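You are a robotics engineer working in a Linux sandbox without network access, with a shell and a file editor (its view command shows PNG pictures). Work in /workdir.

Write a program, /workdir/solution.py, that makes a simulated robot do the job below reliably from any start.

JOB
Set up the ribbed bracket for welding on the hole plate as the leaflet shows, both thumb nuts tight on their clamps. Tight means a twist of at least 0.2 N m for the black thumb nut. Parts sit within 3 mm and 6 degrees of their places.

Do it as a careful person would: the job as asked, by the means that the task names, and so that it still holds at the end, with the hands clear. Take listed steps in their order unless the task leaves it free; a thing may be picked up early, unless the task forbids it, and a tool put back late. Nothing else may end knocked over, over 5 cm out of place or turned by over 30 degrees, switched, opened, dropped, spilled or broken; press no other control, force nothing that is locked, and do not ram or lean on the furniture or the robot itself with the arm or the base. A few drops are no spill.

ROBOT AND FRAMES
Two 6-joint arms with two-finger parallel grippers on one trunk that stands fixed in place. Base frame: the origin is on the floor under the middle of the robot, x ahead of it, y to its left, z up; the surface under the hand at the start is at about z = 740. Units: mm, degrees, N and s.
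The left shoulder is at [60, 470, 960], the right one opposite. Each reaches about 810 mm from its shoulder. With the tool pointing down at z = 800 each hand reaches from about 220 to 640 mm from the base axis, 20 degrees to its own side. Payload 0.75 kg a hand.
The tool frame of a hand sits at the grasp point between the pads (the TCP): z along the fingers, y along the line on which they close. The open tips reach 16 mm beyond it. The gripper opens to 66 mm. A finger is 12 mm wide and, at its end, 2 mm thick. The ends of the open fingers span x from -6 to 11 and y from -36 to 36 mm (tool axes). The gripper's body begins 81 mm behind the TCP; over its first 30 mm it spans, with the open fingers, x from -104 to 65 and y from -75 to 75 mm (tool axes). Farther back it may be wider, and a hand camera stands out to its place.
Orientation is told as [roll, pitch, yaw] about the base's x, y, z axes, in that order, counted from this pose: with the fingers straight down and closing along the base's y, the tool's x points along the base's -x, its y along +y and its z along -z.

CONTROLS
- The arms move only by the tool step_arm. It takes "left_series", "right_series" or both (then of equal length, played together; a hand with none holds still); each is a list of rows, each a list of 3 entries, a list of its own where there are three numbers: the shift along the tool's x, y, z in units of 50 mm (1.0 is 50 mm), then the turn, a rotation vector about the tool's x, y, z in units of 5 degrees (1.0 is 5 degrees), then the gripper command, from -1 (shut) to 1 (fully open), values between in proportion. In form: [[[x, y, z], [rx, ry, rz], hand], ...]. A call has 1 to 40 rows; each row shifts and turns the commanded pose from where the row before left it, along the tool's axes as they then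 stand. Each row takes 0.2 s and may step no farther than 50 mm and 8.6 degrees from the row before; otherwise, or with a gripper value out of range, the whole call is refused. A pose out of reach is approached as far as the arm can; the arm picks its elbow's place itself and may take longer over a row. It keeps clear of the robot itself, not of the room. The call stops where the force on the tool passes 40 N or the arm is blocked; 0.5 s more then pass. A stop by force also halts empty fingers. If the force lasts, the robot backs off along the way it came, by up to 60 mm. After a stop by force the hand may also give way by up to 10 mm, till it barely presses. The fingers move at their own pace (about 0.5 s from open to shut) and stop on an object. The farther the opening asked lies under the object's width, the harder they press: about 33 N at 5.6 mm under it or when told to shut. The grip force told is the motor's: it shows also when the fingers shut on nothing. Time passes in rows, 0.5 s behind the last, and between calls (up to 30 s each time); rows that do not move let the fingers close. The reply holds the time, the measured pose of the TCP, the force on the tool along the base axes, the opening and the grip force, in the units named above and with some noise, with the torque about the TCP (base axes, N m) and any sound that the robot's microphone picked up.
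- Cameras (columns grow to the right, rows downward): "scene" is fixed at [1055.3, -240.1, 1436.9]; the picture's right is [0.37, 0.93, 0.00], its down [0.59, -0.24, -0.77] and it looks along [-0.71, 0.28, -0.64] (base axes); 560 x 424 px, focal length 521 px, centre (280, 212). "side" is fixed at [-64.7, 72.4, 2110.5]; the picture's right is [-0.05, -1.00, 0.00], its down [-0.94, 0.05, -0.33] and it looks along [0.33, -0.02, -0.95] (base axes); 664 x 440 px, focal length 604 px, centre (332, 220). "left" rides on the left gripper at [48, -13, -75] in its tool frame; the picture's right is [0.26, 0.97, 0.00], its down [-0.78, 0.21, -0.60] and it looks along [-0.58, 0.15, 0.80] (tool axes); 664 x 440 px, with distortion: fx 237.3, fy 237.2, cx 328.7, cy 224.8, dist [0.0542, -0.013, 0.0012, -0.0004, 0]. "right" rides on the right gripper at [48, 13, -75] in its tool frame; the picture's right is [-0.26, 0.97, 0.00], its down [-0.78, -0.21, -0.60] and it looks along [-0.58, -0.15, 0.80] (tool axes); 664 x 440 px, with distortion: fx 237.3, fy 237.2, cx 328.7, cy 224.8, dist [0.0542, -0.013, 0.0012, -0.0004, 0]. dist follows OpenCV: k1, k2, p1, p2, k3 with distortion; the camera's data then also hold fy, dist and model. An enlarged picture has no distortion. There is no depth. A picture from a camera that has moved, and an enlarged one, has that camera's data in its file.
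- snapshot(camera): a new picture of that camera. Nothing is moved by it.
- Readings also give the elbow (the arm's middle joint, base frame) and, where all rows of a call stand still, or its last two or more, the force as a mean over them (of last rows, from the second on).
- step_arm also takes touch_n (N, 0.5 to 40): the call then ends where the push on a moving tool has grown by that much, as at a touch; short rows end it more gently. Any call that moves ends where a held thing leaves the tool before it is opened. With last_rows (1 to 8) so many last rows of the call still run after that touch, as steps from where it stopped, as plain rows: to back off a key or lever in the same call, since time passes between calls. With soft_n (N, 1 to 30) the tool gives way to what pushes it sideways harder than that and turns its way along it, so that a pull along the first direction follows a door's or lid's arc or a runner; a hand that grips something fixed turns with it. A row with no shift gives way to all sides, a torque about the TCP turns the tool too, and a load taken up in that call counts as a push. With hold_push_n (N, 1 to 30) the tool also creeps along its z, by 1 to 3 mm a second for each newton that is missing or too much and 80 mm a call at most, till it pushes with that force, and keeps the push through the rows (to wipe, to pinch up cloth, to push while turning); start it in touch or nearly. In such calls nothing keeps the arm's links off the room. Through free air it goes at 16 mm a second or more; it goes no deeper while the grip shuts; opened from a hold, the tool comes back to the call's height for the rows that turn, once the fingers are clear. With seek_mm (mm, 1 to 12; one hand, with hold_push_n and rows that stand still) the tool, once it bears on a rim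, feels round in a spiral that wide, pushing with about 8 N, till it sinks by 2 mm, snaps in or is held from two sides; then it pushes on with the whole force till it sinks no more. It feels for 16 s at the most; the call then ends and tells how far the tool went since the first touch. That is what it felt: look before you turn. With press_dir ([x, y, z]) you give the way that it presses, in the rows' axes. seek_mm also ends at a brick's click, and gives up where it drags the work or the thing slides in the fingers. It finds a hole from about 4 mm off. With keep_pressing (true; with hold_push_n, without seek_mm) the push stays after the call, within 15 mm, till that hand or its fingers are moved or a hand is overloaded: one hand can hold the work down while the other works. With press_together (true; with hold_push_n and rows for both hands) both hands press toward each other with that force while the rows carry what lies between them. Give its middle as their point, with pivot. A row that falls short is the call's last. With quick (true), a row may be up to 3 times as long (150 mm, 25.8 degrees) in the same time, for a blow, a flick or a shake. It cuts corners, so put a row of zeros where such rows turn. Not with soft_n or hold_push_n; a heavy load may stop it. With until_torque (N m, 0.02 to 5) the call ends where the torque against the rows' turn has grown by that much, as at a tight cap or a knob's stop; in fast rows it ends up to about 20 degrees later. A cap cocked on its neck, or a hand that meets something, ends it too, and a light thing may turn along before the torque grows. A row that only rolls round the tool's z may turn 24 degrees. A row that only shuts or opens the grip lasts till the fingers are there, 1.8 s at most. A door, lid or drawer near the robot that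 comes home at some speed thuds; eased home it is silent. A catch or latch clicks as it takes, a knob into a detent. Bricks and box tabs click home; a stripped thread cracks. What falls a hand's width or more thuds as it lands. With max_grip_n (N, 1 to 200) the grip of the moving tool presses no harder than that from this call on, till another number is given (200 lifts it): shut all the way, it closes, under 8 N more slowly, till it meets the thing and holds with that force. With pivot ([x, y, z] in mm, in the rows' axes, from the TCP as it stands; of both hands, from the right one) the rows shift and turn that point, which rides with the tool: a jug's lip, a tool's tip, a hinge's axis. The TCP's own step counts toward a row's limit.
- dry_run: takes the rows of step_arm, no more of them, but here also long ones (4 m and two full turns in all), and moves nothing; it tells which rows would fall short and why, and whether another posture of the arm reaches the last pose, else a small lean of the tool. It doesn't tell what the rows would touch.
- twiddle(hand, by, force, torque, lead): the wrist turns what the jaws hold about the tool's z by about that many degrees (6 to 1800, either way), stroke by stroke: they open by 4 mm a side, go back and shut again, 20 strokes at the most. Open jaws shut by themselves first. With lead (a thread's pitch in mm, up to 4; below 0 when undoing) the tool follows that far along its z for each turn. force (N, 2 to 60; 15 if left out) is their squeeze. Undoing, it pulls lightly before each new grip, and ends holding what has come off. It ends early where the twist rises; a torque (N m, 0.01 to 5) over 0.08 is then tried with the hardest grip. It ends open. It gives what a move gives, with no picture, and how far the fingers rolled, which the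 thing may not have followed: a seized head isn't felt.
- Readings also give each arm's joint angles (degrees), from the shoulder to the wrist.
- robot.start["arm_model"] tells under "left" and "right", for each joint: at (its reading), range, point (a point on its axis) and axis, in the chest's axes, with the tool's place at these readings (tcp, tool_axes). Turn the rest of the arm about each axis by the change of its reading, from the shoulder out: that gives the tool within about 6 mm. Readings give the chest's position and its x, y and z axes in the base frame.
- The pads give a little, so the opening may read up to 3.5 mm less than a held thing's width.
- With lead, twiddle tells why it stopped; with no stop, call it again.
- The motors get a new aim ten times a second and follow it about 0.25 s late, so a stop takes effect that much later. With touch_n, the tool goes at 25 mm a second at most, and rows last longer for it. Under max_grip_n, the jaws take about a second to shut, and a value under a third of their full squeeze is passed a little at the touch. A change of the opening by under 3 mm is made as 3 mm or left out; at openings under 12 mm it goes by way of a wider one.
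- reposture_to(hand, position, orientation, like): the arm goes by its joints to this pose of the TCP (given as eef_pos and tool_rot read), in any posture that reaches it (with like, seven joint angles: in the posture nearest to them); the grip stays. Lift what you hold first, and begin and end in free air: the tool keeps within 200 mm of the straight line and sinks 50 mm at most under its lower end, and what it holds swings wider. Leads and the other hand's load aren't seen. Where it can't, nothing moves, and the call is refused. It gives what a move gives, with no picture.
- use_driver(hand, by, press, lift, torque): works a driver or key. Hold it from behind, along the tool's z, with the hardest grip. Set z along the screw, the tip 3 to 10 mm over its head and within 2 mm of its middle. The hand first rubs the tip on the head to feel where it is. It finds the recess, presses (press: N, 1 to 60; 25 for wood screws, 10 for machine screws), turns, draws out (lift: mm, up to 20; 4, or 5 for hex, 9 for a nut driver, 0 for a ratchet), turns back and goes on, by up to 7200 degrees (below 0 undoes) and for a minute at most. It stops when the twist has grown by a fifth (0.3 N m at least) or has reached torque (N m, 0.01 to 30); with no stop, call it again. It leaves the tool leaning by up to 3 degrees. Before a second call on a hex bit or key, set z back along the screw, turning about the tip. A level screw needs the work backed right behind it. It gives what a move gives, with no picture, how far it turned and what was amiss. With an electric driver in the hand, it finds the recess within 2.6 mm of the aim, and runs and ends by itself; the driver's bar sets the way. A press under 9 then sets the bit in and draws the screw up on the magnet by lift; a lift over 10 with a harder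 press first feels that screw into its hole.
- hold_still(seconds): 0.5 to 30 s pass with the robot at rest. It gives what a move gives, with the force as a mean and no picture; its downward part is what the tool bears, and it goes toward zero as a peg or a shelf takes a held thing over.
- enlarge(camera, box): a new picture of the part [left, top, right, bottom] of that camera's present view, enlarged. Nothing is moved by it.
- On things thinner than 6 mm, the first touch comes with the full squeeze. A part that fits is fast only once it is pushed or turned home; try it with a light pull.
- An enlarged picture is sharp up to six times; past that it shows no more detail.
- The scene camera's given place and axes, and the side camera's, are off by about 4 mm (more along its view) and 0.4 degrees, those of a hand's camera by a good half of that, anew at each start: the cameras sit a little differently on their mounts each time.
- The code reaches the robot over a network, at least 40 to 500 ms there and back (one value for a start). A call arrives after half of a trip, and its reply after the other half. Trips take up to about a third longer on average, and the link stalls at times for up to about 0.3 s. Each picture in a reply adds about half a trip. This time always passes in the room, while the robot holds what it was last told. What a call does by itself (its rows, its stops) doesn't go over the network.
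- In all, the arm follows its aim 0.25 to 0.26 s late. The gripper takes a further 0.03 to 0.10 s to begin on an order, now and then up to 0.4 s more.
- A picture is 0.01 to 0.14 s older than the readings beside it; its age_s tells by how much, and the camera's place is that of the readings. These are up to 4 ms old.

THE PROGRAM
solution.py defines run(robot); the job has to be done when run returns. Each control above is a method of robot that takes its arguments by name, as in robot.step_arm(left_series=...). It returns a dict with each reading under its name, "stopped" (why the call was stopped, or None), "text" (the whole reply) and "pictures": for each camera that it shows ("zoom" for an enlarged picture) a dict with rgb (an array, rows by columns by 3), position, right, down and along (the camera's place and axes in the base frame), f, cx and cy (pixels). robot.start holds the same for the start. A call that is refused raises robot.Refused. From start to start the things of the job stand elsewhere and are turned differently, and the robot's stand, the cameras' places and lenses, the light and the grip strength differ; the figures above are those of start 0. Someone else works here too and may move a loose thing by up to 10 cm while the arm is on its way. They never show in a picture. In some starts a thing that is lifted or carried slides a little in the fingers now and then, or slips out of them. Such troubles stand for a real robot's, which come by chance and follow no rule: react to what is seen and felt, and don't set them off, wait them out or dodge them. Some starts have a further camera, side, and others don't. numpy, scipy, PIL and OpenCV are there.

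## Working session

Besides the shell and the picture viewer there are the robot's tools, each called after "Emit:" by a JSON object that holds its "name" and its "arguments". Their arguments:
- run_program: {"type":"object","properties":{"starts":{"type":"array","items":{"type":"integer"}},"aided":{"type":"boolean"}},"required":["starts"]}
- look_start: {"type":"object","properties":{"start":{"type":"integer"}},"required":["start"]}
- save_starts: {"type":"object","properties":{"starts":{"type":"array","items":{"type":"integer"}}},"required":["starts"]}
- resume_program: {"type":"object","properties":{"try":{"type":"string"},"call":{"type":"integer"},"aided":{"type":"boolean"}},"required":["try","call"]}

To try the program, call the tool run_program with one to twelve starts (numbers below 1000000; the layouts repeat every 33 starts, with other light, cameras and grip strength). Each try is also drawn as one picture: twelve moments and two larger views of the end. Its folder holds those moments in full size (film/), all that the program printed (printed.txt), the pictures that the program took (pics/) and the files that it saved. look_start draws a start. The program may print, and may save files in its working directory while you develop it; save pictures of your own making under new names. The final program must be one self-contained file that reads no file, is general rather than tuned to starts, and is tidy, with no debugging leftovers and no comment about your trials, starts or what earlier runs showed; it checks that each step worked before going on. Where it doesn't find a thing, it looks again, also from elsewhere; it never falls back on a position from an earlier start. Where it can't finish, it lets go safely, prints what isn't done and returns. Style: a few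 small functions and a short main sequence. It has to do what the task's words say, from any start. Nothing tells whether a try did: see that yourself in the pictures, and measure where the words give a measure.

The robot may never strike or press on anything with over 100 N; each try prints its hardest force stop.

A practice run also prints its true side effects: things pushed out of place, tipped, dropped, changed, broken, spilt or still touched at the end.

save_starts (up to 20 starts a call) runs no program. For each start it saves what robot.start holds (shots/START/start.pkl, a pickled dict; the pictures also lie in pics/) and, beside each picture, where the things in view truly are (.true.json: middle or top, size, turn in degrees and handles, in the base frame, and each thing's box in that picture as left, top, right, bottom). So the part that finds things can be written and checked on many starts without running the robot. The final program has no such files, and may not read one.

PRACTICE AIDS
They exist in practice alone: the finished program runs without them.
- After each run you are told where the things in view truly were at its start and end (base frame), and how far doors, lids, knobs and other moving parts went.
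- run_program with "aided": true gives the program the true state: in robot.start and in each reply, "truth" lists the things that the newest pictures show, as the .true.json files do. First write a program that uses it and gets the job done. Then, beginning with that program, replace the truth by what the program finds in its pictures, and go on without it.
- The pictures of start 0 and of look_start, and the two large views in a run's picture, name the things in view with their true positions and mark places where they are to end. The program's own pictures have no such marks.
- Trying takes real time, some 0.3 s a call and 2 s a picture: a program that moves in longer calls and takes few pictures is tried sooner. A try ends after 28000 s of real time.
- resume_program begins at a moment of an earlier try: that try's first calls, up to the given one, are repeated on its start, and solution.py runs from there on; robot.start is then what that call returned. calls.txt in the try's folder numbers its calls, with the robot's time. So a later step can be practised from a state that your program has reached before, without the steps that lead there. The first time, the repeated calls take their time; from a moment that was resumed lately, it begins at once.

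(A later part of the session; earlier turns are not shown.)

```bash
cd /workdir; cat src/e_cell.py src/g_plan.py
```

```text
# ---------------------------------------------------------------- the work cell: room, ways and viewpoints

SIGHT = unit(np.array([-0.3, 0, 1]))  # a ray of the hand's camera that passes well clear of the fingers
ATTITUDES = (turn(2, np.arange(0, 360, 15))[:, None, None] @ turn(1, np.arange(1, 82, 10))[:, None]
             @ turn(2, np.arange(0, 360, 30)) @ DOWN).reshape(-1, 4, 4)
ROBOT_STAND = [(0, 0, 368, 2000, 835), (60, 470, 270, 260, 870), (60, -470, 270, 260, 870)]  # base frame: x, y, sizes, top
BULGES = [np.array([0, -lift - 0.55 * pull, 0.5 * lift + pull, 0, 0.5 * lift - 0.45 * pull, 0])
          for lift in (0, 10, 22) for pull in (0, 15, 40)]


class Relief:
    """The heights of all that stands on the table, on a grid of 1 mm; loose things may reach up to the floor anywhere."""
    LOW, SIZE, MARGINS = np.array([-460, -620]), np.array([800, 1240]), (0, 2, 4, 7, 12)

    def __init__(self, bodies, base, floor):
        heights = np.full(self.SIZE, TABLE, np.float32)
        stand = [(*apply(base, (x, y, 0))[:2], length, width, top + base[2, 3] - TABLE) for x, y, length, width, top in ROBOT_STAND]
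        for x, y, length, width, height in FURNITURE + stand:
            (x0, x1), (y0, y1) = self.index(outline(length, width, 0, x, y)[[2, 0]])
            heights[x0:x1 + 1, y0:y1 + 1] = TABLE + height
        for shape, pose in bodies:
            points = apply(pose, shape.solid)
            np.maximum.at(heights, self.index(points), points[:, 2] + 0.2)
        self.levels = [cv2.morphologyEx(heights, cv2.MORPH_CLOSE, np.ones((3, 3)))]
        for grow in np.diff(self.MARGINS):
            self.levels.append(cv2.dilate(self.levels[-1], cv2.getStructuringElement(cv2.MORPH_ELLIPSE, (2 * grow + 1,) * 2)))
        self.wide = np.maximum(cv2.dilate(heights, np.ones((81, 81))), floor)

    def index(self, points):
        return tuple(np.moveaxis((points[..., :2] - self.LOW + 0.5).clip(0, self.SIZE - 1).astype(int), -1, 0))

    def height(self, points, level=0):
        return self.levels[level][self.index(points)]

    def room(self, points):
        """How far each point is from the nearest thing, up to 12 mm; below zero inside one."""
        index, inner = self.index(points), (-np.inf, *self.MARGINS)
        return np.min([np.maximum(points[..., 2] - level[index], least + 0.9) for level, least in zip(self.levels, inner)], 0).clip(None, 12)

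    def too_low(self, centres, radii):
        """By how much balls must rise to pass safely over everything."""
        return (self.wide[self.index(centres)] + radii + 3 - centres[..., 2]).max(-1).clip(0)


def into_leaflet(centres, radii=0.0):
    """How deep balls reach into the space where the leaflet may lean."""
    x, y, z = np.moveaxis(centres, -1, 0)
    return (np.min([(x - 160) * 0.866 - (z - TABLE) * 0.5, 300 - abs(y), 260 - z], 0) + radii).max(-1).clip(0)


class Cell:
    """The two arms and all that is known of the parts."""

    def __init__(self, robot):
        self.robot, self.arms = robot, [Arm(robot, "left"), Arm(robot, "right")]
        self.arms[0].other, self.arms[1].other = self.arms[::-1]
        self.parts = [Part(kind) for kind, places in LEAFLET for _ in places]
        self.phantoms = {}

    def lying(self, *but):
        """The parts that are known to lie or stand somewhere."""
        return [part for part in self.parts if part.pose is not None and part not in (*but, *(arm.part for arm in self.arms))]

    def fixture(self, *but):
        return [(HOLE_PLATE, SAME)] + [part.body for part in self.lying(*but) if part.place is not None]

    def bodies(self, *but):
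        return [(HOLE_PLATE, SAME)] + [part.body for part in self.lying(*but)]

    def rule_out(self, part, for_good=True):
        """Give up the belief that a part lies where it was seen; a pose that is listed twice is not taken up again."""
        if part in self.lying():
            self.phantoms.setdefault(part.kind, []).extend([part.pose] * (1 + for_good))
            part.lose()

    def relief(self, *but, also=()):
        floor = TABLE + max((part.kind.height for part in self.parts if part.place is None), default=0)
        return Relief([*self.bodies(*but), *also], motion(self.arms[0].errors[:6]) @ self.arms[0].base, floor)

    def too_near(self, arm, q):
        """By how much postures of an arm come too near the other arm."""
        (centres, radii), (others, other_radii) = arm.balls(q), arm.other.balls(arm.other.q)
        return (radii[:, None] + other_radii + 20 - norm(centres[..., None, :] - others, axis=-1)).max((-1, -2)).clip(0)

    def way(self, arm, tool):
        """Paths up, across and down to a pose of the tool, no higher over things than need be."""
        relief, shares = self.relief(), np.linspace(0, 1, 41)[:, None]
        arcs = within_range(arm.q + shares * (arm.solve(tool) - arm.q) + np.sin(np.pi * shares) * np.array(BULGES)[:, None])
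        balls = arm.balls(arcs)
        too_low = relief.too_low(*balls)
        best = np.argmin((too_low / 200 + into_leaflet(*balls) + self.too_near(arm, arcs)).sum(1) + norm(BULGES, axis=1))
        tools = arm.frames(arcs[best])[:, 6]
        along = np.r_[0, np.cumsum(norm(np.diff(tools[:, :3, 3], axis=0), axis=1))]
        tools[:, 2, 3] += (too_low[best] - 0.6 * abs(along - along[:, None])).max(1)
        return [within_range(path) for path in (arm.line(arm.pose, tools[0]), arm.solve(tools), arm.line(tools[-1], tool))]

    def rise(self, arm):
        """Lift a hand clear of everything, and make sure of its commanded pose."""
        rise = self.way(arm, arm.pose)[0]
        arm.follow(paced(rise, 15), free=False)
        if not arm.in_step:
            arm.reposture(rise[-1])

    def travel(self, arm, tool, polite=False):
        """Bring the tool to a pose; the other arm is parked first, unless this one is to be polite."""
        if not polite:
            self.park(arm.other)
        if not arm.in_step:
            self.rise(arm)
        arm.follow(np.vstack([paced(path, 45 if arm.part is None else 30) for path in self.way(arm, tool)]))

    def park(self, arm):
        if abs(arm.q - PARKED).max() > 3:
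            self.travel(arm, arm.frames(PARKED)[6], polite=True)

    def viewpoint(self, arm, target, distances, dislike):
        """A pose of the tool from which its camera sees the target, or None; dislike(rays, postures) ranks them."""
        tools, rays = np.repeat(ATTITUDES, len(distances), 0), np.repeat(ATTITUDES[:, :3, :3] @ SIGHT, len(distances), 0)
        further = np.tile(distances, len(ATTITUDES))
        tools[:, :3, 3] = target - tools[:, :3, :3] @ arm.mount[:3, 3] - further[:, None] * rays
        q = arm.solve(tools)
        cost = strain(q) + dislike(rays, q) + abs(further - distances[0]) / 60 + abs(q - arm.q).max(1) / 60
        best = np.argsort(cost)[:min(np.isfinite(cost).sum(), 600)]
        balls = arm.balls(q[best])
        clear = self.relief().too_low(*balls) + into_leaflet(balls[0], balls[1] + 15) + self.too_near(arm, q[best]) == 0
        return tools[best[clear][0]] if clear.any() else None

    def look(self, arm, points):
        """A view of the points from where the hand is."""
        picture = arm.picture(points)
        return View(picture, arm.pose @ arm.mount, arm.blocks()[:len(FINGER_BLOCKS)] + arm.other.blocks())

    def go_and_look(self, arm, points, distances, dislike):
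        self.park(arm.other)
        tool = self.viewpoint(arm, points.mean(0), distances, dislike)
        if tool is None:
            return None
        try:
            self.travel(arm, tool)
        except Mishap:
            self.rise(arm)
            return None
        return self.look(arm, points)


def looking_down(rays, q):
    return angle(rays, -UP) / 10


def looking_along(way, roll=None):
    return lambda rays, q: angle(rays, unit(np.array(way))) / 8 + (0 if roll is None else abs(q[:, 5] - roll) / 20)


# ---------------------------------------------------------------- finding the station and learning the arms

def station_views(cell, area):
    """Views in the base frame and how far off they may be: from the fixed cameras first, then from the hands."""
    for camera in ("scene", "side"):
        if camera in cell.robot.start["pictures"]:
            pose = camera_pose(cell.robot.start["pictures"][camera])
            yield View(picture_of(cell.robot, camera, pose, area), pose), doubt(6, (0.5, 0.5, 3))
    for arm in cell.arms:
        view = cell.go_and_look(arm, apply(arm.base, area), (420, 480), looking_down)
        cell.park(arm)
        if view:
            view.pose = inv(arm.base) @ view.pose
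            yield view, doubt(15, 3)


def find_station(cell):
    """Find the hole plate roughly, and so the station's frame."""
    spots = grid((380, -220), (660, 180), 8, 765)
    for view, spread in station_views(cell, np.c_[outline(420, 690, 0, 520, -20), [765] * 4]):
        guesses = [pose for _, pose in sweep(view, HOLE_PLATE, turn(2, np.arange(-12, 13, 4)), spots, 8)[:4]]
        found, guess = max(((fit(view, [(HOLE_PLATE, g)], g[:3, 3], spread), g) for g in guesses), key=lambda pair: pair[0].score)
        note("station", "", found, view, [(HOLE_PLATE, guess)])  #D
        if found.score > 0.42:
            pose = found.motion @ guess
            for arm in cell.arms:
                arm.base = inv(shift(*pose[:3, 3]) @ turn(2, rotvec(pose[:3, :3])[2]))
            return
    raise Mishap("the hole plate was not found")


def calibrate(cell, arm):
    """Learn the arm's errors by looking at the hole plate from several sides."""
    side, seen = -arm.side, 0
    looks = [((0.2, 0.2 * side, -1), None, 300), ((0.3, 0.3 * side, -1), 80 * side, 240), ((0.4, side, -0.7), None, 330),
             ((1, 0.1 * side, -0.8), -70 * side, 260), ((0.1, 0.5 * side, -1), -150 * side, 230),
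             ((0.5, 0.5 * side, -1), None, 200), ((0.3, 0, -1), None, 380), ((0, 0.6 * side, -1), None, 380)]
    for way, roll, distance in looks:
        distances = (distance, distance + 60, distance + 120) if seen else (360, 420)
        view = cell.go_and_look(arm, HOLE_PLATE.corners * (1.05 if seen else 1.3), distances, looking_along(way, roll))
        seen += bool(view and arm.register(view, cell.fixture()))
        if seen == 6:
            break
    if seen < 3:
        raise Mishap(f"the {arm.name} hand's camera does not make out the hole plate")


def wake_up(cell):
    for arm in cell.arms:
        arm.reposture(PARKED)
        arm.grip(OPEN)
        for waist in (10, 20, -10, 0):
            if arm.find_fingertips():
                break
            arm.reposture(PARKED + [waist * arm.side, 0, 0, 0, -waist, 0])
    find_station(cell)


def survey_views(cell, arm):
    """Views from above, till nearly all of the arm's half of the table has been seen twice."""
    spots = grid(*TABLE_AREA, 20, TABLE + 10)
    spots = spots[(arm.side * spots[:, 1] > 0) & (into_leaflet(spots[:, None] - [50, 0, 0]) == 0)]
    patches, nearness = spots[:, None] + np.c_[circle(24)[::10], np.zeros(4)], np.exp(-(norm(spots - spots[:, None], axis=2) / 90) ** 2)
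    owed = np.where((abs(spots[:, 1]) < 480) & (spots[:, 0] < 220), 2, 1)
    while (need := nearness @ owed.clip(0) ** 2).max() > 11:
        target = np.argmax(need * RANDOM.uniform(0.9, 1, len(spots)))
        view = cell.go_and_look(arm, np.c_[outline(240, 240), np.zeros(4)] + spots[target], (330, 400, 480), looking_down)
        owed -= (nearness[target] > 0.9) | (view.sees(patches).all(1) if view else nearness[target] > 0.6)
        if view:
            yield view
# ---------------------------------------------------------------- planning grasps and routes

HOVER = 45.0
DETOUR = 6.0  # what it counts for to change hands, or to set a part down on the way
PROBES = np.array([turn(2, yaw) @ turn(1, pitch) @ DOWN @ shift(*[5 * np.sign(pitch), 0, 0] - TIP) for yaw in range(0, 360, 15)
                   for pitch in (-50, -40, -30, -20, 20, 30, 40, 50)])  # the shut fingertips' lowest edge at the origin


def tool_costs(arm, tools, openings, relief):
    """What speaks against each pose of the tool: a lean, awkward joints and, given a relief, little room."""
    lean = angle(tools[..., :3, 2], -UP)
    costs = np.where(lean < 60, (lean / 35) ** 2, np.inf)
    good = np.isfinite(costs)
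    costs[good] += (strain(arm.solve(tools[good])) + strain(arm.solve(shift(0, 0, HOVER) @ tools[good]))) / 2
    good = np.isfinite(costs)
    if relief and good.any():
        openings, tools = np.broadcast_to(openings, good.shape)[good], tools[good]
        room = np.concatenate([(relief.room(apply(tools[k:k + 100], gripper_skin(openings[k:k + 100]))) - SKIN_ROOM).min(1)
                               for k in range(0, len(tools), 100)])
        costs[good] += np.where(room > 0.3, 3 * ramp(-room, -4, 0) ** 2, np.inf) + into_leaflet(*arm.balls(arm.solve(tools))) / 15
    return costs


def grasp_costs(arm, kind, pose, grasps, relief, taking, side=0):
    """For each grasp of a part that is taken from or left in a pose: the least cost over its symmetries, and the tool's pose.

    With a side, the whole gripper has to keep to that half of the part.
    """
    local = kind.turns[:, None] @ [grasp.approach if taking else grasp.pose for grasp in grasps]
    costs = tool_costs(arm, pose @ local, [grasp.opening for grasp in grasps], relief)
    if side:
        costs[(side * apply(local, HULL)[..., 0]).min(-1) < 2.5] = np.inf
    if kind is NUT and pose[2, 3] > 10:
        costs = np.max([np.roll(costs, -k, 0) for k in range(-4, 1)], 0)
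    best = costs.argmin(0), np.arange(len(grasps))
    return costs[best], pose @ local[best]


def pick_cost(cell, kind, pose, relief):
    """What speaks against taking a part from a pose, for the better arm."""
    return min((grasp_costs(arm, kind, pose, kind.grasps, relief, True)[0] + kind.costs).min() for arm in cell.arms)


def finish_costs(cell, arm, part, place, grasps):
    """The costs and the poses of the tool for letting a part go in its place."""
    relief = cell.relief(part, also=[(part.kind.shape, place)])
    costs, tools = grasp_costs(arm, part.kind, shift(0, 0, part.kind.drop) @ place, grasps, relief, False)
    return costs, shift(0, 0, -part.kind.drop) @ tools


def built_before(kind):
    """The bodies that stand on the hole plate by the time a kind of part is due."""
    return [(earlier.shape, place) for earlier, places in itertools.takewhile(lambda step: step[0] is not kind, LEAFLET) for place in places]


def hemmed_in(cell, part):
    """Whether what is built before a part is due would make it hard to take from where it lies."""
    now, later = (pick_cost(cell, part.kind, part.pose, cell.relief(also=also)) for also in ([], built_before(part.kind)))
    return later > 5 and later >= now + 2


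def meeting_poses(arm, kind):
    """Poses low over the table in which a large part can pass from the arm to the other one."""
    middle = apply(arm.base, np.zeros(3))[1]
    return [shift(x, middle + y, 50) @ turn(2, yaw - 90 * arm.side) for x in (-170, -140, -110) for y in (-50, 0, 50)
            for yaw in range(-40, 41, 20) if kind.flat]


def resting_poses(cell, part, arm):
    """Poses on free spots of the table in front of the robot."""
    kind, relief, spots = part.kind, cell.relief(part), apply(arm.base, grid((270, -200), (560, 201), 12))
    spots[:, 2] = TABLE
    for rest in kind.rests:
        for yaw in [0] if spins_freely(kind, rest) else range(0, 360, 45):
            attitude = turn(2, yaw) @ rest
            corners = apply(attitude, thinned(kind.shape.solid, 60))
            covered = spots[:, None] + np.vstack([corners, corners + 12 * unit(corners)])
            free = spots[((relief.height(covered, -1) <= TABLE) & (covered[..., 0] > TABLE_AREA[0, 0] + 25)).all(1)]
            for ideal in apply(arm.base, [(360, 0, 740), (400, 120, 740), (400, -120, 740)]) if len(free) else ():
                yield shift(*free[norm(free - ideal, axis=1).argmin()]) @ attitude


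class Leg:
    """A planned move of a part by one arm with one grasp, as far as the pose `end` of the tool."""

    def __init__(self, cost, arm=None, grasp=None, end=None, then=None):
        self.cost, self.arm, self.grasp, self.end, self.then = cost, arm, grasp, end, then


def detour(cell, part, arm, grasps, so_far, finishes, aloft, pose, relief):
    """The best way on by a stopover, aloft or on the table, for an arm that holds a part in one of the grasps."""
    kind = part.kind
    costs, tools = grasp_costs(arm, kind, shift(0, 0, 3) @ pose, grasps, relief, False, -aloft)
    best, onward = np.argmin(so_far + costs), np.inf
    for taker in [arm.other] if aloft else cell.arms:
        useful = np.flatnonzero(np.isfinite(finishes[taker]))
        if len(useful) and np.isfinite(so_far + costs).any():
            takes, _ = grasp_costs(taker, kind, pose, [kind.grasps[k] for k in useful], relief, True, aloft)
            onward = min(onward, (takes + finishes[taker][useful]).min())
    upset = DETOUR * angle(pose[2, :3], UP) / 90
    return Leg(DETOUR + upset + so_far[best] + costs[best] + onward, arm, grasps[best], tools[best], "hand over" if aloft else "set down")


def best_detour(cell, part, place, options, to_beat):
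    """The best move to a stopover on the way to the place; with no place, to where the part is easy to take again."""
    kind, best = part.kind, to_beat
    finishes = {arm: kind.costs + (0 if place is None else finish_costs(cell, arm, part, place, kind.grasps)[0]) for arm in cell.arms}
    trials = [(*option, finishes, False, pose) for option in options for pose in resting_poses(cell, part, option[0])]
    trials += [(*option, finishes, True, pose) for option in options for pose in meeting_poses(option[0], kind) if place is not None]
    variety = 2 * (part.failures > 0) * RANDOM.random(len(trials))
    bounds = variety + [detour(cell, part, *trial, None).cost for trial in trials]
    for rank, k in enumerate(np.argsort(bounds)):
        if bounds[k] + 1 < best.cost and (rank < 25 or not best.arm):
            leg = detour(cell, part, *trials[k], cell.relief(part, also=[(kind.shape, trials[k][-1]), *built_before(kind)]))
            leg.cost += variety[k]
            best = min(best, leg, key=lambda leg: leg.cost)
    return best


def best_leg(cell, part, place, options):
    """The best next move, out of options (arm, grasps, their costs so far): to the part's place or to a stopover."""
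    best = Leg(np.inf)
    for arm, grasps, so_far in options if place is not None else ():
        costs, tools = finish_costs(cell, arm, part, place, grasps)
        k = np.argmin(so_far + costs)
        best = min(best, Leg(so_far[k] + costs[k], arm, grasps[k], tools[k], "fit"), key=lambda leg: leg.cost)
    if best.cost > DETOUR + 4 and not engaged(part, place):
        best = best_detour(cell, part, place, options, best)
    return best if best.arm or place is None else best_leg(cell, part, None, options)


def plan_carry(cell, arm, place):
    """The next leg for the part that an arm holds; if the fingers have gone too deep, it will be let go a little higher."""
    backs = np.array([0, 2, 4])
    return best_leg(cell, arm.part, place, [(arm, [arm.grasp.slipped(inv(arm.hold) @ shift(0, 0, -back)) for back in backs], backs)])


def plan_pick(cell, part, place, arms, side=0):
    """The first leg for a part that one of the arms has yet to take, and the pose of the tool that takes it."""
    kind, relief, options, tools = part.kind, cell.relief(part, also=[part.body]), [], {}
    for arm in arms:
        costs, poses = grasp_costs(arm, kind, part.pose, kind.grasps, relief, True, side)
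        costs += kind.costs + part.failures * RANDOM.random(len(costs))
        useful = np.flatnonzero(np.isfinite(costs))
        tools.update({(arm, kind.grasps[k]): poses[k] for k in useful})
        if len(useful):
            options.append((arm, [kind.grasps[k] for k in useful], costs[useful]))
    leg = best_leg(cell, part, place, options) if options else Leg(np.inf)
    return leg, tools.get((leg.arm, leg.grasp))


def towed(kind, pose, hole, pull):
    """Where a part ends up when it is pulled along by a hole: its other end trails."""
    lever = 1.7 * (hole - apply(pose, kind.shape.middle)) * [1, 1, 0]
    skew = np.arctan2(np.cross(lever, pull)[2], lever @ pull)
    swing = np.degrees(skew - 2 * np.arctan(np.tan(skew / 2) * np.exp(-norm(pull) / norm(lever)))) if norm(lever) > 30 else 0
    return motion(np.r_[pull, 0, 0, swing], hole) @ pose


def slide_cost(kind, poses, relief):
    """What speaks against sliding a part through the poses: things in its way or near it, or coming off what bears it."""
    points = apply(np.array(poses), thinned(kind.shape.solid, 400))
    points[..., 2] += np.quantile(relief.height(points[0]) - points[0, :, 2], 0.99)
    blocked, brushed, borne = ((relief.height(points, level) > points[..., 2] + higher).mean(1) for level, higher in ((0, 3), (2, 3), (0, -3)))
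    leaflet = into_leaflet(points)
    if blocked.max() > blocked[0] + 0.01:
        return np.inf
    return 60 * (brushed.max() - brushed[0]) + 5 * (1 - borne.min() / borne[0]) + (leaflet.max() - leaflet[0]) / 10


def tows_from(cell, kind, pose, relief):
    """Ways to pull a part on from a pose: the cost, where it ends up, and (arm, pose of the tool, hole, pull)."""
    corners = apply(pose, kind.shape.corners)
    for hole, way, length in itertools.product(apply(pose, kind.holes), circle(2)[::2], (15, 30, 50, 85)):
        pulls = np.outer(np.linspace(0, length, 6), [*way, 0])
        poses, may_tip = [towed(kind, pose, hole, pull) for pull in pulls], np.ptp(corners[:, :2] @ way) < 1.8 * kind.height
        pushes = ramp((apply(pose, kind.shape.middle) - hole) @ pulls[-1], 0, 2000)
        cost = slide_cost(kind, poses, relief) + length / 50 + 5 * may_tip + pushes
        if np.isfinite(cost):
            tools = np.array([shift(*hole + pull) @ PROBES for pull in pulls[[0, -1]]])
            costs = np.array([tool_costs(arm, tools, 0, relief).max(0) for arm in cell.arms])
            arm, probe = np.unravel_index(costs.argmin(), costs.shape)
            if np.isfinite(costs.min()):
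                yield cost + costs.min() / 2, poses[-1], (cell.arms[arm], tools[0, probe], hole, pulls[-1])


def plan_tow(cell, part):
    """If a part is very hard to take, the first of up to three pulls that get it to a better spot."""
    kind, relief, chains, plan = part.kind, cell.relief(part), [(0, part.pose, None)], None
    to_beat = pick_cost(cell, kind, part.pose, cell.relief()) + min(part.failures, 3) - DETOUR
    for pulls in range(3):
        if to_beat < 5 + 3 * pulls or part.pose[2, 2] < 0.9:
            break
        chains = [(so_far + cost + (2 + part.failures) * RANDOM.random(), end, first or tow)
                  for so_far, pose, first in chains for cost, end, tow in tows_from(cell, kind, pose, relief)]
        for so_far, end, first in chains:
            if so_far < to_beat and (total := so_far + pick_cost(cell, kind, end, relief)) < to_beat:
                to_beat, plan = total, first
        chains = [chains[k] for k in RANDOM.permutation(len(chains))[:20]]
    return plan
```

```bash
cd /workdir; sed -n 1,260p src/h_job.py
```

```text
# ---------------------------------------------------------------- picking up

def surroundings(kind, poses, margin):
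    """Points around a part in each of the poses, for a picture to take in."""
    corners = np.vstack([apply(pose, kind.shape.corners) for pose in poses])
    return np.vstack([corners + (x, y, 0) for x, y in outline(2 * margin, 2 * margin)])


def check_way_round(view, part, score, others):
    """Make sure which way round a part lies, by its telltale edges; those out of sight count by the score of the whole."""
    kind, poses, scores = part.kind, part.pose @ [SAME, *FLIPS[part.kind]], []
    for pose in poses:
        found = fit(view, [(TELLTALES[kind], pose)], part.middle, doubt(0.3, 0.3), [(kind.shape, pose), *others])
        in_sight = kind in (CLAMP, RIB) or found.count > 40 and pose[2, 2] < 0.7
        scores.append(found.score if in_sight else 0.55 * score)
    note("telltale", kind.name, *scores)  #D
    if np.argmax(scores):
        part.pose = poses[np.argmax(scores)]
        raise Mishap(f"the {kind.name} lies another way round")


def look_closely(cell, arm, part):
    """How a lying part has to be moved to where the hand's camera sees it; a part that is not there is lost."""
    kind, others = part.kind, cell.bodies(part)
    view = cell.look(arm, surroundings(kind, [part.pose], 22))
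    for sideways in (3, 9):
        found = fit(view, [part.body], part.middle, resting_doubt(kind, part.pose, sideways) + doubt((0, 0, 2), 0), others)
        note("close", kind.name, found, view, [part.body], others)  #D
        if found.score > 0.48 and found.count > 40:
            part.pose, part.last_pose = found.motion @ part.pose, None
            if kind in FLIPS and (kind is not RIB or abs(unit(view.pose[:3, 3] - part.middle) @ part.pose[:3, 1]) > 0.4):
                check_way_round(view, part, found.score, others)
            return found.motion
    cell.rule_out(part, for_good=found.score < 0.38)
    raise Mishap(f"the {kind.name} is not where it was seen")


def come_over(cell, arm, part, tool):
    """Bring the open hand over a pose at a part and look; tells where that pose is, as the camera sees the part."""
    arm.opening = OPEN
    cell.travel(arm, shift(0, 0, HOVER) @ tool, polite=part is arm.other.part)
    for _ in range(3):
        before, tool = tool, look_closely(cell, arm, part) @ tool
        if norm(gap(before, tool)) < 7:
            break
        arm.move(shift(0, 0, HOVER) @ tool)
    if not np.isfinite(tool_costs(arm, tool[None], 0, None)[0]):
        raise Mishap(f"the {part.kind.name} has to be taken in another way")
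    return tool


def take_hold(cell, arm, part, grasp, tool):
    """Go down on a part and close the fingers on it."""
    tool, arm.opening = come_over(cell, arm, part, tool), grasp.opening
    clearance = apply(part.pose, part.kind.shape.corners)[:, 2].max() - apply(tool, TIP)[2] + 7
    arm.settle(shift(0, 0, clearance) @ tool, TIP[None], 1.5, 4)
    if arm.settle(tool, TIP[None], 1.5, 1.5, free=False) > 2.5:
        raise Mishap(f"the fingers do not get down to the {part.kind.name}")
    if apply(tool, HULL)[:, 2].min() < TABLE + 2.5:
        arm.move(shift(0, 0, -4) @ tool, 4, free=False)
    arm.grip(0)
    note("gripped", arm.name, arm.width, grasp.width, gap(tool, arm.pose))  #D
    if not max(grasp.width / 2, grasp.width - 5) < arm.width < grasp.width + 2:
        arm.grip(grasp.opening)
        cell.rule_out(part, for_good=False)
        raise Mishap(f"the fingers missed the {part.kind.name}")
    arm.grasp = grasp
    miss = inv(arm.pose) @ tool
    arm.take_part(part, shift(0, -miss[1, 3], 0) @ miss @ inv(grasp.pose) @ grasp.approach @ inv(tool) @ part.pose)


def hold_doubts(arm):
    """Doubts on how a part sits in the hand: as it was taken, slid down or swung between the pads, or anyhow."""
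    closing = arm.pose[:3, 1]
    level = unit(np.cross(closing, UP))
    axes = frame(np.c_[level, closing, np.cross(level, closing)])
    return doubt((1, 0.6, 1), (0.5, 1.5, 0.6), axes), doubt((1.5, 0.6, 5), (0.6, 6, 0.8), axes), doubt((7, 1, 7), (3, 15, 3), axes)


def watch(cell, arm, place=None):
    """Measure how the part sits in the hand; near its place, the camera is first set right on the fixture."""
    kind, fixture, pose = arm.part.kind, cell.fixture(arm.part), arm.pose @ arm.hold
    view = cell.look(arm, surroundings(kind, [pose], 14) if place is None else surroundings(kind, [pose, place], 50 - kind.shape.radius / 3))
    if place is not None:
        arm.register(view, fixture, [(kind.shape, pose)])
    body, fits = (kind.shape, arm.pose @ arm.first_hold), []
    for spread in hold_doubts(arm):
        if len(fits) < 2 or max(found.score for found in fits) < 0.6:
            fits.append(fit(view, [body], arm.pose[:3, 3], spread, fixture))
            note("held", kind.name, fits[-1], view, [body], fixture)  #D
    found = max(fits, key=lambda found: found.score - 0.04 * fits.index(found))
    if found.score < 0.4:
        raise Mishap(f"the {kind.name} is not to be made out in the hand")
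    arm.part.pose = found.motion @ body[1]
    arm.hold = inv(arm.pose) @ arm.part.pose
    if found is not fits[0]:
        arm.first_hold = arm.hold


def let_go(arm):
    """Leave the held part where it is."""
    arm.forget_part()
    arm.relax()
    arm.grip(arm.grasp.opening)


def withdraw(arm):
    arm.move(shift(0, 0, HOVER) @ arm.pose, 15, free=False)


def lift(cell, arm):
    """Take the weight of the part in the hand, from the table or from the other hand."""
    if arm.part is arm.other.part:
        arm.load = arm.part.kind.mass
        arm.relax()
        let_go(arm.other)
        withdraw(arm.other)
        cell.park(arm.other)
    else:
        start, arm.load = arm.pose, arm.part.kind.mass
        arm.move(shift(0, 0, 35) @ start, 10, free=False)
    watch(cell, arm)


def tow(cell, part, arm, tool, hole, pull):
    """Pull a part along, with the shut fingertips pressed into a hole of it; then it has to be looked for again."""
    note("tow", part.kind.name, arm.name, hole, pull, round(angle(tool[:3, 2], -UP)))  #D
    hole = apply(inv(part.pose), hole)
    tool = come_over(cell, arm, part, tool)
    arm.grip(0)
    arm.settle(shift(0, 0, 7) @ tool, TIP[None], 1, 2.5)
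    arm.lead(paced(arm.line(arm.pose, shift(0, 0, -3) @ tool), 4), press=3)
    start = aim = arm.pose
    note("probe", gap(tool, arm.pose))  #D
    with suppress(Halt):
        for most in (norm(pull), 25, 15):
            missing = (pull - gap(start, arm.pose)[:3]) * [1, 1, 0]
            before, aim = aim, shift(*missing * min(1, most / norm(missing))) @ aim
            arm.lead(paced(arm.line(before, aim), 5), press=3 + 22 * part.kind.mass)
            note("towed", gap(start, arm.pose))  #D
        arm.relax()
    part.pose = towed(part.kind, part.pose, apply(part.pose, hole), gap(start, arm.pose)[:3] * [1, 1, 0])
    withdraw(arm)
    cell.rise(arm)
    part.lose()


# ---------------------------------------------------------------- putting down and fitting

def tool_over(arm, place, height):
    """The pose of the tool that has the held part at a height over its place."""
    return shift(0, 0, height) @ nearest_twin(arm.part.kind, place, arm.pose @ arm.hold) @ inv(arm.hold)


def height_over(arm, place):
    return apply(arm.pose @ arm.hold, arm.part.kind.shape.middle)[2] - apply(place, arm.part.kind.shape.middle)[2]


def line_up(cell, arm, place, height):
    """Hold the part at a height right over its place, as the camera sees it."""
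    kind = arm.part.kind
    for _ in range(2):
        watch(cell, arm, place)
        arm.settle(tool_over(arm, place, height), apply(arm.hold, kind.shape.corners), kind.play, 2.5, free=height > kind.entry + 2)


def release_height(cell, arm, place):
    """How far over its place the part has to be let go for the fingertips to stay clear."""
    skins = gripper_skin(np.array([arm.grasp.width, arm.grasp.opening]))[:, SKIN[:, 2] > 0]
    tips = apply(tool_over(arm, place, 0), skins.reshape(-1, 3))
    return float(np.clip((cell.relief(arm.part).height(tips, 1) + 0.5 - tips[:, 2]).max(), 0, arm.part.kind.drop))


def sink(arm, place, end, most):
    """Lower the part step by step to a height over its place; where it lags, press straight down with up to so many newtons."""
    height, press = height_over(arm, place), 0
    while height > end + 1.2 and press <= most:
        aim = max(height - (2.5 if press else 8), end - 2.5)
        arm.move(tool_over(arm, place, aim), 6, free=False, press=press)
        height = height_over(arm, place)
        note("sink", arm.part.kind.name, end, aim, height, press, gap(tool_over(arm, place, height), arm.pose))  #D
        press = max(press + (2.5 if height > aim + 1.5 else -2.5), 0)
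    return height <= end + 1.2


def loosen(arm):
    """Open the fingers a little for a moment, so that a part that has wedged can settle by its own weight."""
    arm.load = 0.0
    arm.relax()
    arm.grip(arm.width + 6)
    arm.grip(0)
    arm.load = arm.part.kind.mass


def insert(cell, arm, place):
    """Lower the part into its place; where it catches, ease it up, line it up anew and try a little aside."""
    kind = arm.part.kind
    for tries in range(6):
        height = min(height_over(arm, place) + 4.5, kind.entry + 5)
        if tries:
            arm.move(tool_over(arm, place, height), 6, free=False)
        line_up(cell, arm, place, height)
        end, aside = release_height(cell, arm, place), 0.3 * tries * kind.play * circle(2)[RANDOM.integers(40)]
        if sink(arm, shift(*aside, 0) @ place, end, 5 + 1.5 * tries) and kind.entry > 10:
            return
        if kind is WEB and tries % 2:
            loosen(arm)
        watch(cell, arm, place)
        sideways, upward = misfit(kind, arm.part.pose, shift(0, 0, end / 2) @ place)
        note("inserted", kind.name, sideways, upward, end)  #D
        if upward < 2.2 + end / 2 + tries * kind.entry / 100 and sideways < 3:
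            return
    raise Mishap(f"the {kind.name} does not go in")


def look_at_place(cell, arm, part, place):
    """Measure how a part that has been let go sits at its place; if it is not there, it is lost."""
    kind, others = part.kind, cell.fixture(part)
    view = cell.look(arm, surroundings(kind, [place], 50 - kind.shape.radius / 3))
    twin = nearest_twin(kind, place, part.pose)
    arm.register(view, others, [(kind.shape, twin)])
    yaw = 0.01 if spins_freely(kind, place) else 1
    snug, loose = doubt((0.6, 0.6, 1.5), (0.4, 0.4, yaw)), doubt((1, 1, 2), (1.5, 1.5, 2 * yaw))
    options = [(twin, snug), (twin, loose)] + [(part.pose, loose)] * (not sits(part, place))
    fits = [(fit(view, [(kind.shape, pose)], apply(pose, kind.shape.middle), spread, others), pose) for pose, spread in options]
    found, pose = max(fits, key=lambda pair: pair[0].score + 0.12 * (pair[0].spread is snug and kind is not NUT))
    note("confirm", kind.name, found, view, [(kind.shape, pose)], others)  #D
    part.pose = found.motion @ pose
    note("confirmed", kind.name, np.array(misfit(kind, part.pose, place)), truth(kind))  #D
    if found.score < 0.4:
        part.lose()
        raise Mishap(f"the {kind.name} is not to be seen in its place")


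def seat(cell, arm, place):
    """Get the held part from over its place into it, let go and check; a part that is well in is not pulled out again."""
    part = arm.part
    try:
        insert(cell, arm, place)
    except Mishap as mishap:
        note("CAUGHT", mishap)  #D
        if not arm.part or height_over(arm, place) > max(part.kind.entry - 6, 1.2):
            raise
    let_go(arm)
    withdraw(arm)
    arm.grip(OPEN)
    look_at_place(cell, arm, part, place)
    if not sits(part, place):
        raise Mishap(f"the {part.kind.name} does not sit in its place")


def set_down(cell, arm, tool):
    if norm(gap(arm.pose, tool)[[0, 1, 3, 4, 5]]) > 1:
        cell.travel(arm, shift(0, 0, 25) @ tool)
    arm.move(shift(0, 0, -8) @ tool, 5, free=False)
    let_go(arm)
    withdraw(arm)
```

```bash
cd /workdir; sed -n 260,520p src/h_job.py
```

```text
# ---------------------------------------------------------------- the thumb nuts

SEATED_TWIST = 0.17  # N m; a nut that resists like this twice running has been pulled up till the pads slip on it


def stroke_of(cell, arm, place):
    """The longest clockwise turn about the stud through the tool's pose: poses 5 degrees apart, and the present one's index."""
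    tools, middle = place @ turn(2, np.arange(300, -301, -5)) @ inv(place) @ tool_over(arm, place, 0), 60
    costs, elbow = tool_costs(arm, tools, arm.grasp.opening, cell.relief(arm.part)), arm.solve(tools)[:, 2]
    barred = np.flatnonzero(np.r_[True, (costs > min(costs[middle], 8) + 3) | (elbow < min(elbow[middle] - 4, 42)), True]) - 1
    first, last = barred[barred < middle].max() + 1, barred[barred > middle].min()
    if last - first < 6:
        raise Mishap("the hand has no room to turn the thumb nut")
    return tools[first:last], middle - first


def wind(arm, tools, pieces, twists):
    """Turn the held nut through the poses, piece by piece, and add the twists felt; it ends early when the nut is seated."""
    with suppress(Halt):
        for piece in np.array_split(tools, min(pieces, len(tools))):
            path = paced(np.vstack([arm.q, arm.solve(piece)]), 30)
            arm.lead(path, press=1.5)
            twists.append((path[-1, 5] - arm.q[5]) / GIVE[5] / -arm.pose[2, 2])
            note("wind", twists[-1], arm.twist, arm.width, gap(piece[-1], arm.pose))  #D
            if min(twists[-2:]) > SEATED_TWIST:
                break


def swing_back(arm, part, tools):
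    """Take the open fingers back round the nut through the poses, and grip it anew."""
    path = paced(np.vstack([arm.q, arm.solve(tools)]), 30)
    stirred = arm.stirred(path)
    try:
        arm.lead(path)
        arm.learn(path[-1], stirred)
    except Halt:
        arm.follow(paced(path[norm(path - arm.q, axis=1).argmin() - len(path) - 1:], 10))
    arm.settle(tools[-1], TIP[None], 3, 2.5)
    arm.grip(0)
    arm.take_part(part, inv(arm.pose) @ part.pose)


def screw(cell, arm, place, degrees):
    """Turn the held nut down its stud stroke by stroke, by so many degrees or till it is tight; then let go."""
    part, (stroke, at), twists = arm.part, stroke_of(cell, arm, place), [0]
    height, arm.load = min(height_over(arm, place), NUT.entry), 0.0
    arm.move(shift(0, 0, height - 5) @ stroke[at], 4, free=False)
    note("nut", height_over(arm, place), len(stroke), at, gap(shift(0, 0, height) @ stroke[at], arm.pose))  #D
    while True:
        near = height < 2.2 or twists[-1] > SEATED_TWIST
        wind(arm, shift(0, 0, height - 1) @ stroke[at:], max(2, len(stroke) // 8) if near else 1, twists)
        degrees, at, reached = degrees - 5 * (len(stroke) - at), 0, norm(stroke[:, :3, 1] - arm.pose[:3, 1], axis=1).argmin()
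        let_go(arm)
        look_at_place(cell, arm, part, shift(0, 0, height) @ place)
        height = part.pose[2, 3] - place[2, 3]
        note("stroke", height, degrees, np.array(twists[-3:]))  #D
        if height < -3:
            part.pose = part.pose @ FLIPS[NUT][0]
        if not engaged(part, place):
            raise Mishap("the thumb nut is not properly on its stud")
        part.tight = min(twists[-2:]) > SEATED_TWIST and height < 2
        if part.tight or degrees <= 0:
            break
        if min(twists[-5:]) > SEATED_TWIST:
            raise Mishap("the thumb nut sticks on its stud")
        swing_back(arm, part, shift(0, 0, height) @ stroke[reached::-1])
    withdraw(arm)
    arm.in_step = False


# ---------------------------------------------------------------- the job

SEARCH_ORDER = (WEB, RIB, FOOT, TOP, COPPER, CLAMP, PIN, NUT, BOSS)
MOST_FAILURES = 9


def survey(cell):
    """Look over the whole table for all the parts."""
    views = [view for arm in cell.arms for view in survey_views(cell, arm)]
    for (apart, least), kind in itertools.product(PASSES, SEARCH_ORDER):
        lost = [part for part in cell.parts if part.kind is kind and part.pose is None]
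        for part, (_, pose) in zip(lost, sightings(cell, kind, views, TABLE_AREA, apart, least)):
            part.pose = pose
    note("found", [(p.kind.name, None if p.pose is None else p.middle.round().tolist()) for p in cell.parts if p.place is None])  #D


def free_arm_near(cell, spot):
    arm = min(cell.arms, key=lambda arm: norm(apply(arm.base @ arm.shoulder, np.zeros(3)) - spot))
    arm.opening = OPEN
    return arm


def inspect(cell, part):
    """Look closely at a part from some open side; at a sheet from its face, or in the rack from above."""
    arm, relief, side = free_arm_near(cell, part.middle), cell.relief(part), np.r_[circle(1.2)[RANDOM.integers(40)], 0]
    if part.kind in (WEB, RIB):
        side = part.pose[:3, 1] * [0.8, 0.8, 0] * (not in_rack(part.kind, part.pose))

    def dislike(rays, q):
        sight = part.middle - rays[:, None] * np.arange(20, 100, 10)[:, None]
        askew = np.minimum(angle(rays, unit(side - UP)), angle(rays, unit(-side - UP)))
        return askew / 8 + 4 * (relief.height(sight) > sight[..., 2]).any(1)
    if cell.go_and_look(arm, part.middle[None], np.array([150, 200, 260]) + part.kind.shape.radius, dislike):
        look_closely(cell, arm, part)


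def search_views(cell, part):
    """Views of the area around where a lost part was last, and then of the whole table."""
    views = []
    if part.last_pose is not None:
        spot = apply(part.last_pose, part.kind.shape.middle) * [1, 1, 0]
        arm, area = free_arm_near(cell, spot), np.c_[outline(300, 300, 0, *spot[:2]), np.zeros(4)]
        ways = (0, 0, -1), (0.5, 0, -1), (0, -0.5 * arm.side, -1)
        views += filter(None, (cell.go_and_look(arm, area, (320, 390, 460), looking_along(way)) for way in ways))
        yield views, area[[2, 0], :2]
    yield views + [view for arm in cell.arms for view in survey_views(cell, arm)], TABLE_AREA


def search(cell, part, place):
    """Find a lost part; what is not seen clearly, or seems to be in its place already, has to bear a close look."""
    hints = [pose for pose in (place, part.last_pose) if pose is not None]
    for views, area in search_views(cell, part):
        for apart, least in PASSES[1:]:
            for score, part.pose in itertools.islice(sightings(cell, part.kind, views, area, apart, least, hints), 3):
                if score < 0.55 or part.kind is RIB or engaged(part, place):
                    with suppress(Mishap):
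                        inspect(cell, part)
                if part.pose is not None:
                    return
    cell.phantoms.pop(part.kind, None)
    raise Mishap(f"a {part.kind.name} is not to be found")


def pick_up(cell, part, place, arms, side=0):
    """Take a part with one of the arms; one that is on its mate already is worked home from there."""
    leg, tool = plan_pick(cell, part, place, arms, side)
    note("plan", part.kind.name, leg.cost, leg.arm and (leg.arm.name, leg.then, leg.grasp.point, leg.grasp.width, round(angle(tool[:3, 2], -UP)), round(angle(leg.end[:3, 2], -UP))))  #D
    if not leg.arm:
        if not engaged(part, place):
            cell.rule_out(part)
        raise Mishap(f"no hand can take the {part.kind.name}")
    take_hold(cell, leg.arm, part, leg.grasp, tool)
    if part.kind is NUT and engaged(part, place):
        screw(cell, leg.arm, place, 3000)
    elif engaged(part, place) and part.failures % 4:
        leg.arm.load = part.kind.mass
        seat(cell, leg.arm, place)
    else:
        lift(cell, leg.arm)


def carry_on(cell, arm, place):
    """Take the held part one leg further on its way to its place."""
    part, leg = arm.part, plan_carry(cell, arm, place)
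    note("leg", part.kind.name, leg.cost, leg.then)  #D
    if not leg.arm:
        raise Mishap(f"the {part.kind.name} cannot be brought to its place")
    if leg.then == "set down":
        set_down(cell, arm, leg.end)
    elif leg.then == "hand over":
        cell.travel(arm, leg.end)
        watch(cell, arm)
        pick_up(cell, part, place, [arm.other], side=-np.sign(inv(arm.hold)[0, 3]))
    else:
        cell.travel(arm, shift(0, 0, part.kind.entry + 14) @ leg.end)
        if part.kind is NUT:
            line_up(cell, arm, place, NUT.entry + 5)
            screw(cell, arm, place, 200)
        else:
            seat(cell, arm, place)


def straight_down(cell, arm):
    """The pose of the tool that leaves the held part as low as it gets where it is."""
    corners = apply(arm.pose @ arm.hold, arm.part.kind.shape.corners)
    points = np.vstack([corners, apply(arm.pose, gripper_skin(arm.grasp.opening))])
    return shift(0, 0, (cell.relief(arm.part).height(points, 2) - points[:, 2]).max() + 3) @ arm.pose


def recover(cell, give_up_hold):
    """After a mishap, get both hands clear of things; a part that is given up goes on a free spot, or else straight down."""
    for arm in sorted(cell.arms, key=lambda arm: arm.load):
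        with suppress(Mishap):
            if arm.part and not arm.load:
                let_go(arm)
            cell.rise(arm)
            if arm.part and give_up_hold and (leg := plan_carry(cell, arm, None)).arm:
                set_down(cell, arm, leg.end)
        with suppress(Mishap):
            if arm.part and give_up_hold:
                set_down(cell, arm, straight_down(cell, arm))


def has_arrived(cell, part, place):
    if place is None:
        return not hemmed_in(cell, part)
    return part.tight if part.kind is NUT else sits(part, place)


def bring(cell, part, place):
    """Get a part into its place, or with no place out into the open, whatever happens on the way."""
    trouble = "it takes too many steps"
    for _ in range(30):
        holder = next((arm for arm in cell.arms if arm.part is part), None)
        part.ground()
        try:
            if holder:
                carry_on(cell, holder, place)
            elif part.pose is None:
                search(cell, part, place)
            elif has_arrived(cell, part, place):
                return
            elif not engaged(part, place) and (plan := plan_tow(cell, part)):
                tow(cell, part, *plan)
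            else:
                pick_up(cell, part, place, cell.arms)
        except Mishap as mishap:
            note("MISHAP", mishap, truth(part.kind))  #D
            part.failures, trouble = part.failures + 1, mishap
            if part.failures > MOST_FAILURES:
                break
            recover(cell, give_up_hold=part.failures % (6 if part.kind.name in RACK_SLOTS else 2) == 0)
    raise Mishap(f"a {part.kind.name} could not be fitted: {trouble}")


def install(cell, kind, place):
    """Fit a part of the kind in the place, taking the parts from right to left as the places are."""
    spare = [part for part in cell.parts if part.kind is kind and part.place is None]
    part = min(spare, key=lambda part: np.inf if part.pose is None else part.middle[1])
    bring(cell, part, place)
    part.place, part.pose = place, part.pose if kind is CLAMP else nearest_twin(kind, place, part.pose)


def prepare(cell):
    """Learn the arms, find all parts, and fetch the small ones that the bracket would hem in."""
    wake_up(cell)
    for arm in cell.arms:
        calibrate(cell, arm)
    survey(cell)
    for part in cell.lying():
        if part.kind in (CLAMP, NUT, BOSS):
            bring(cell, part, None)


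def run(robot):
    cell = Cell(robot)
    try:
        prepare(cell)
        for kind, places in LEAFLET:
            for place in places:
                install(cell, kind, place)
    except Mishap as mishap:
        print(f"Stopped, as {mishap}. Not fitted:", ", ".join(part.kind.name for part in cell.parts if part.place is None))
        note("GAVE UP", mishap)  #D
        recover(cell, give_up_hold=True)
    for arm in cell.arms:
        with suppress(Mishap):
            cell.park(arm)
```

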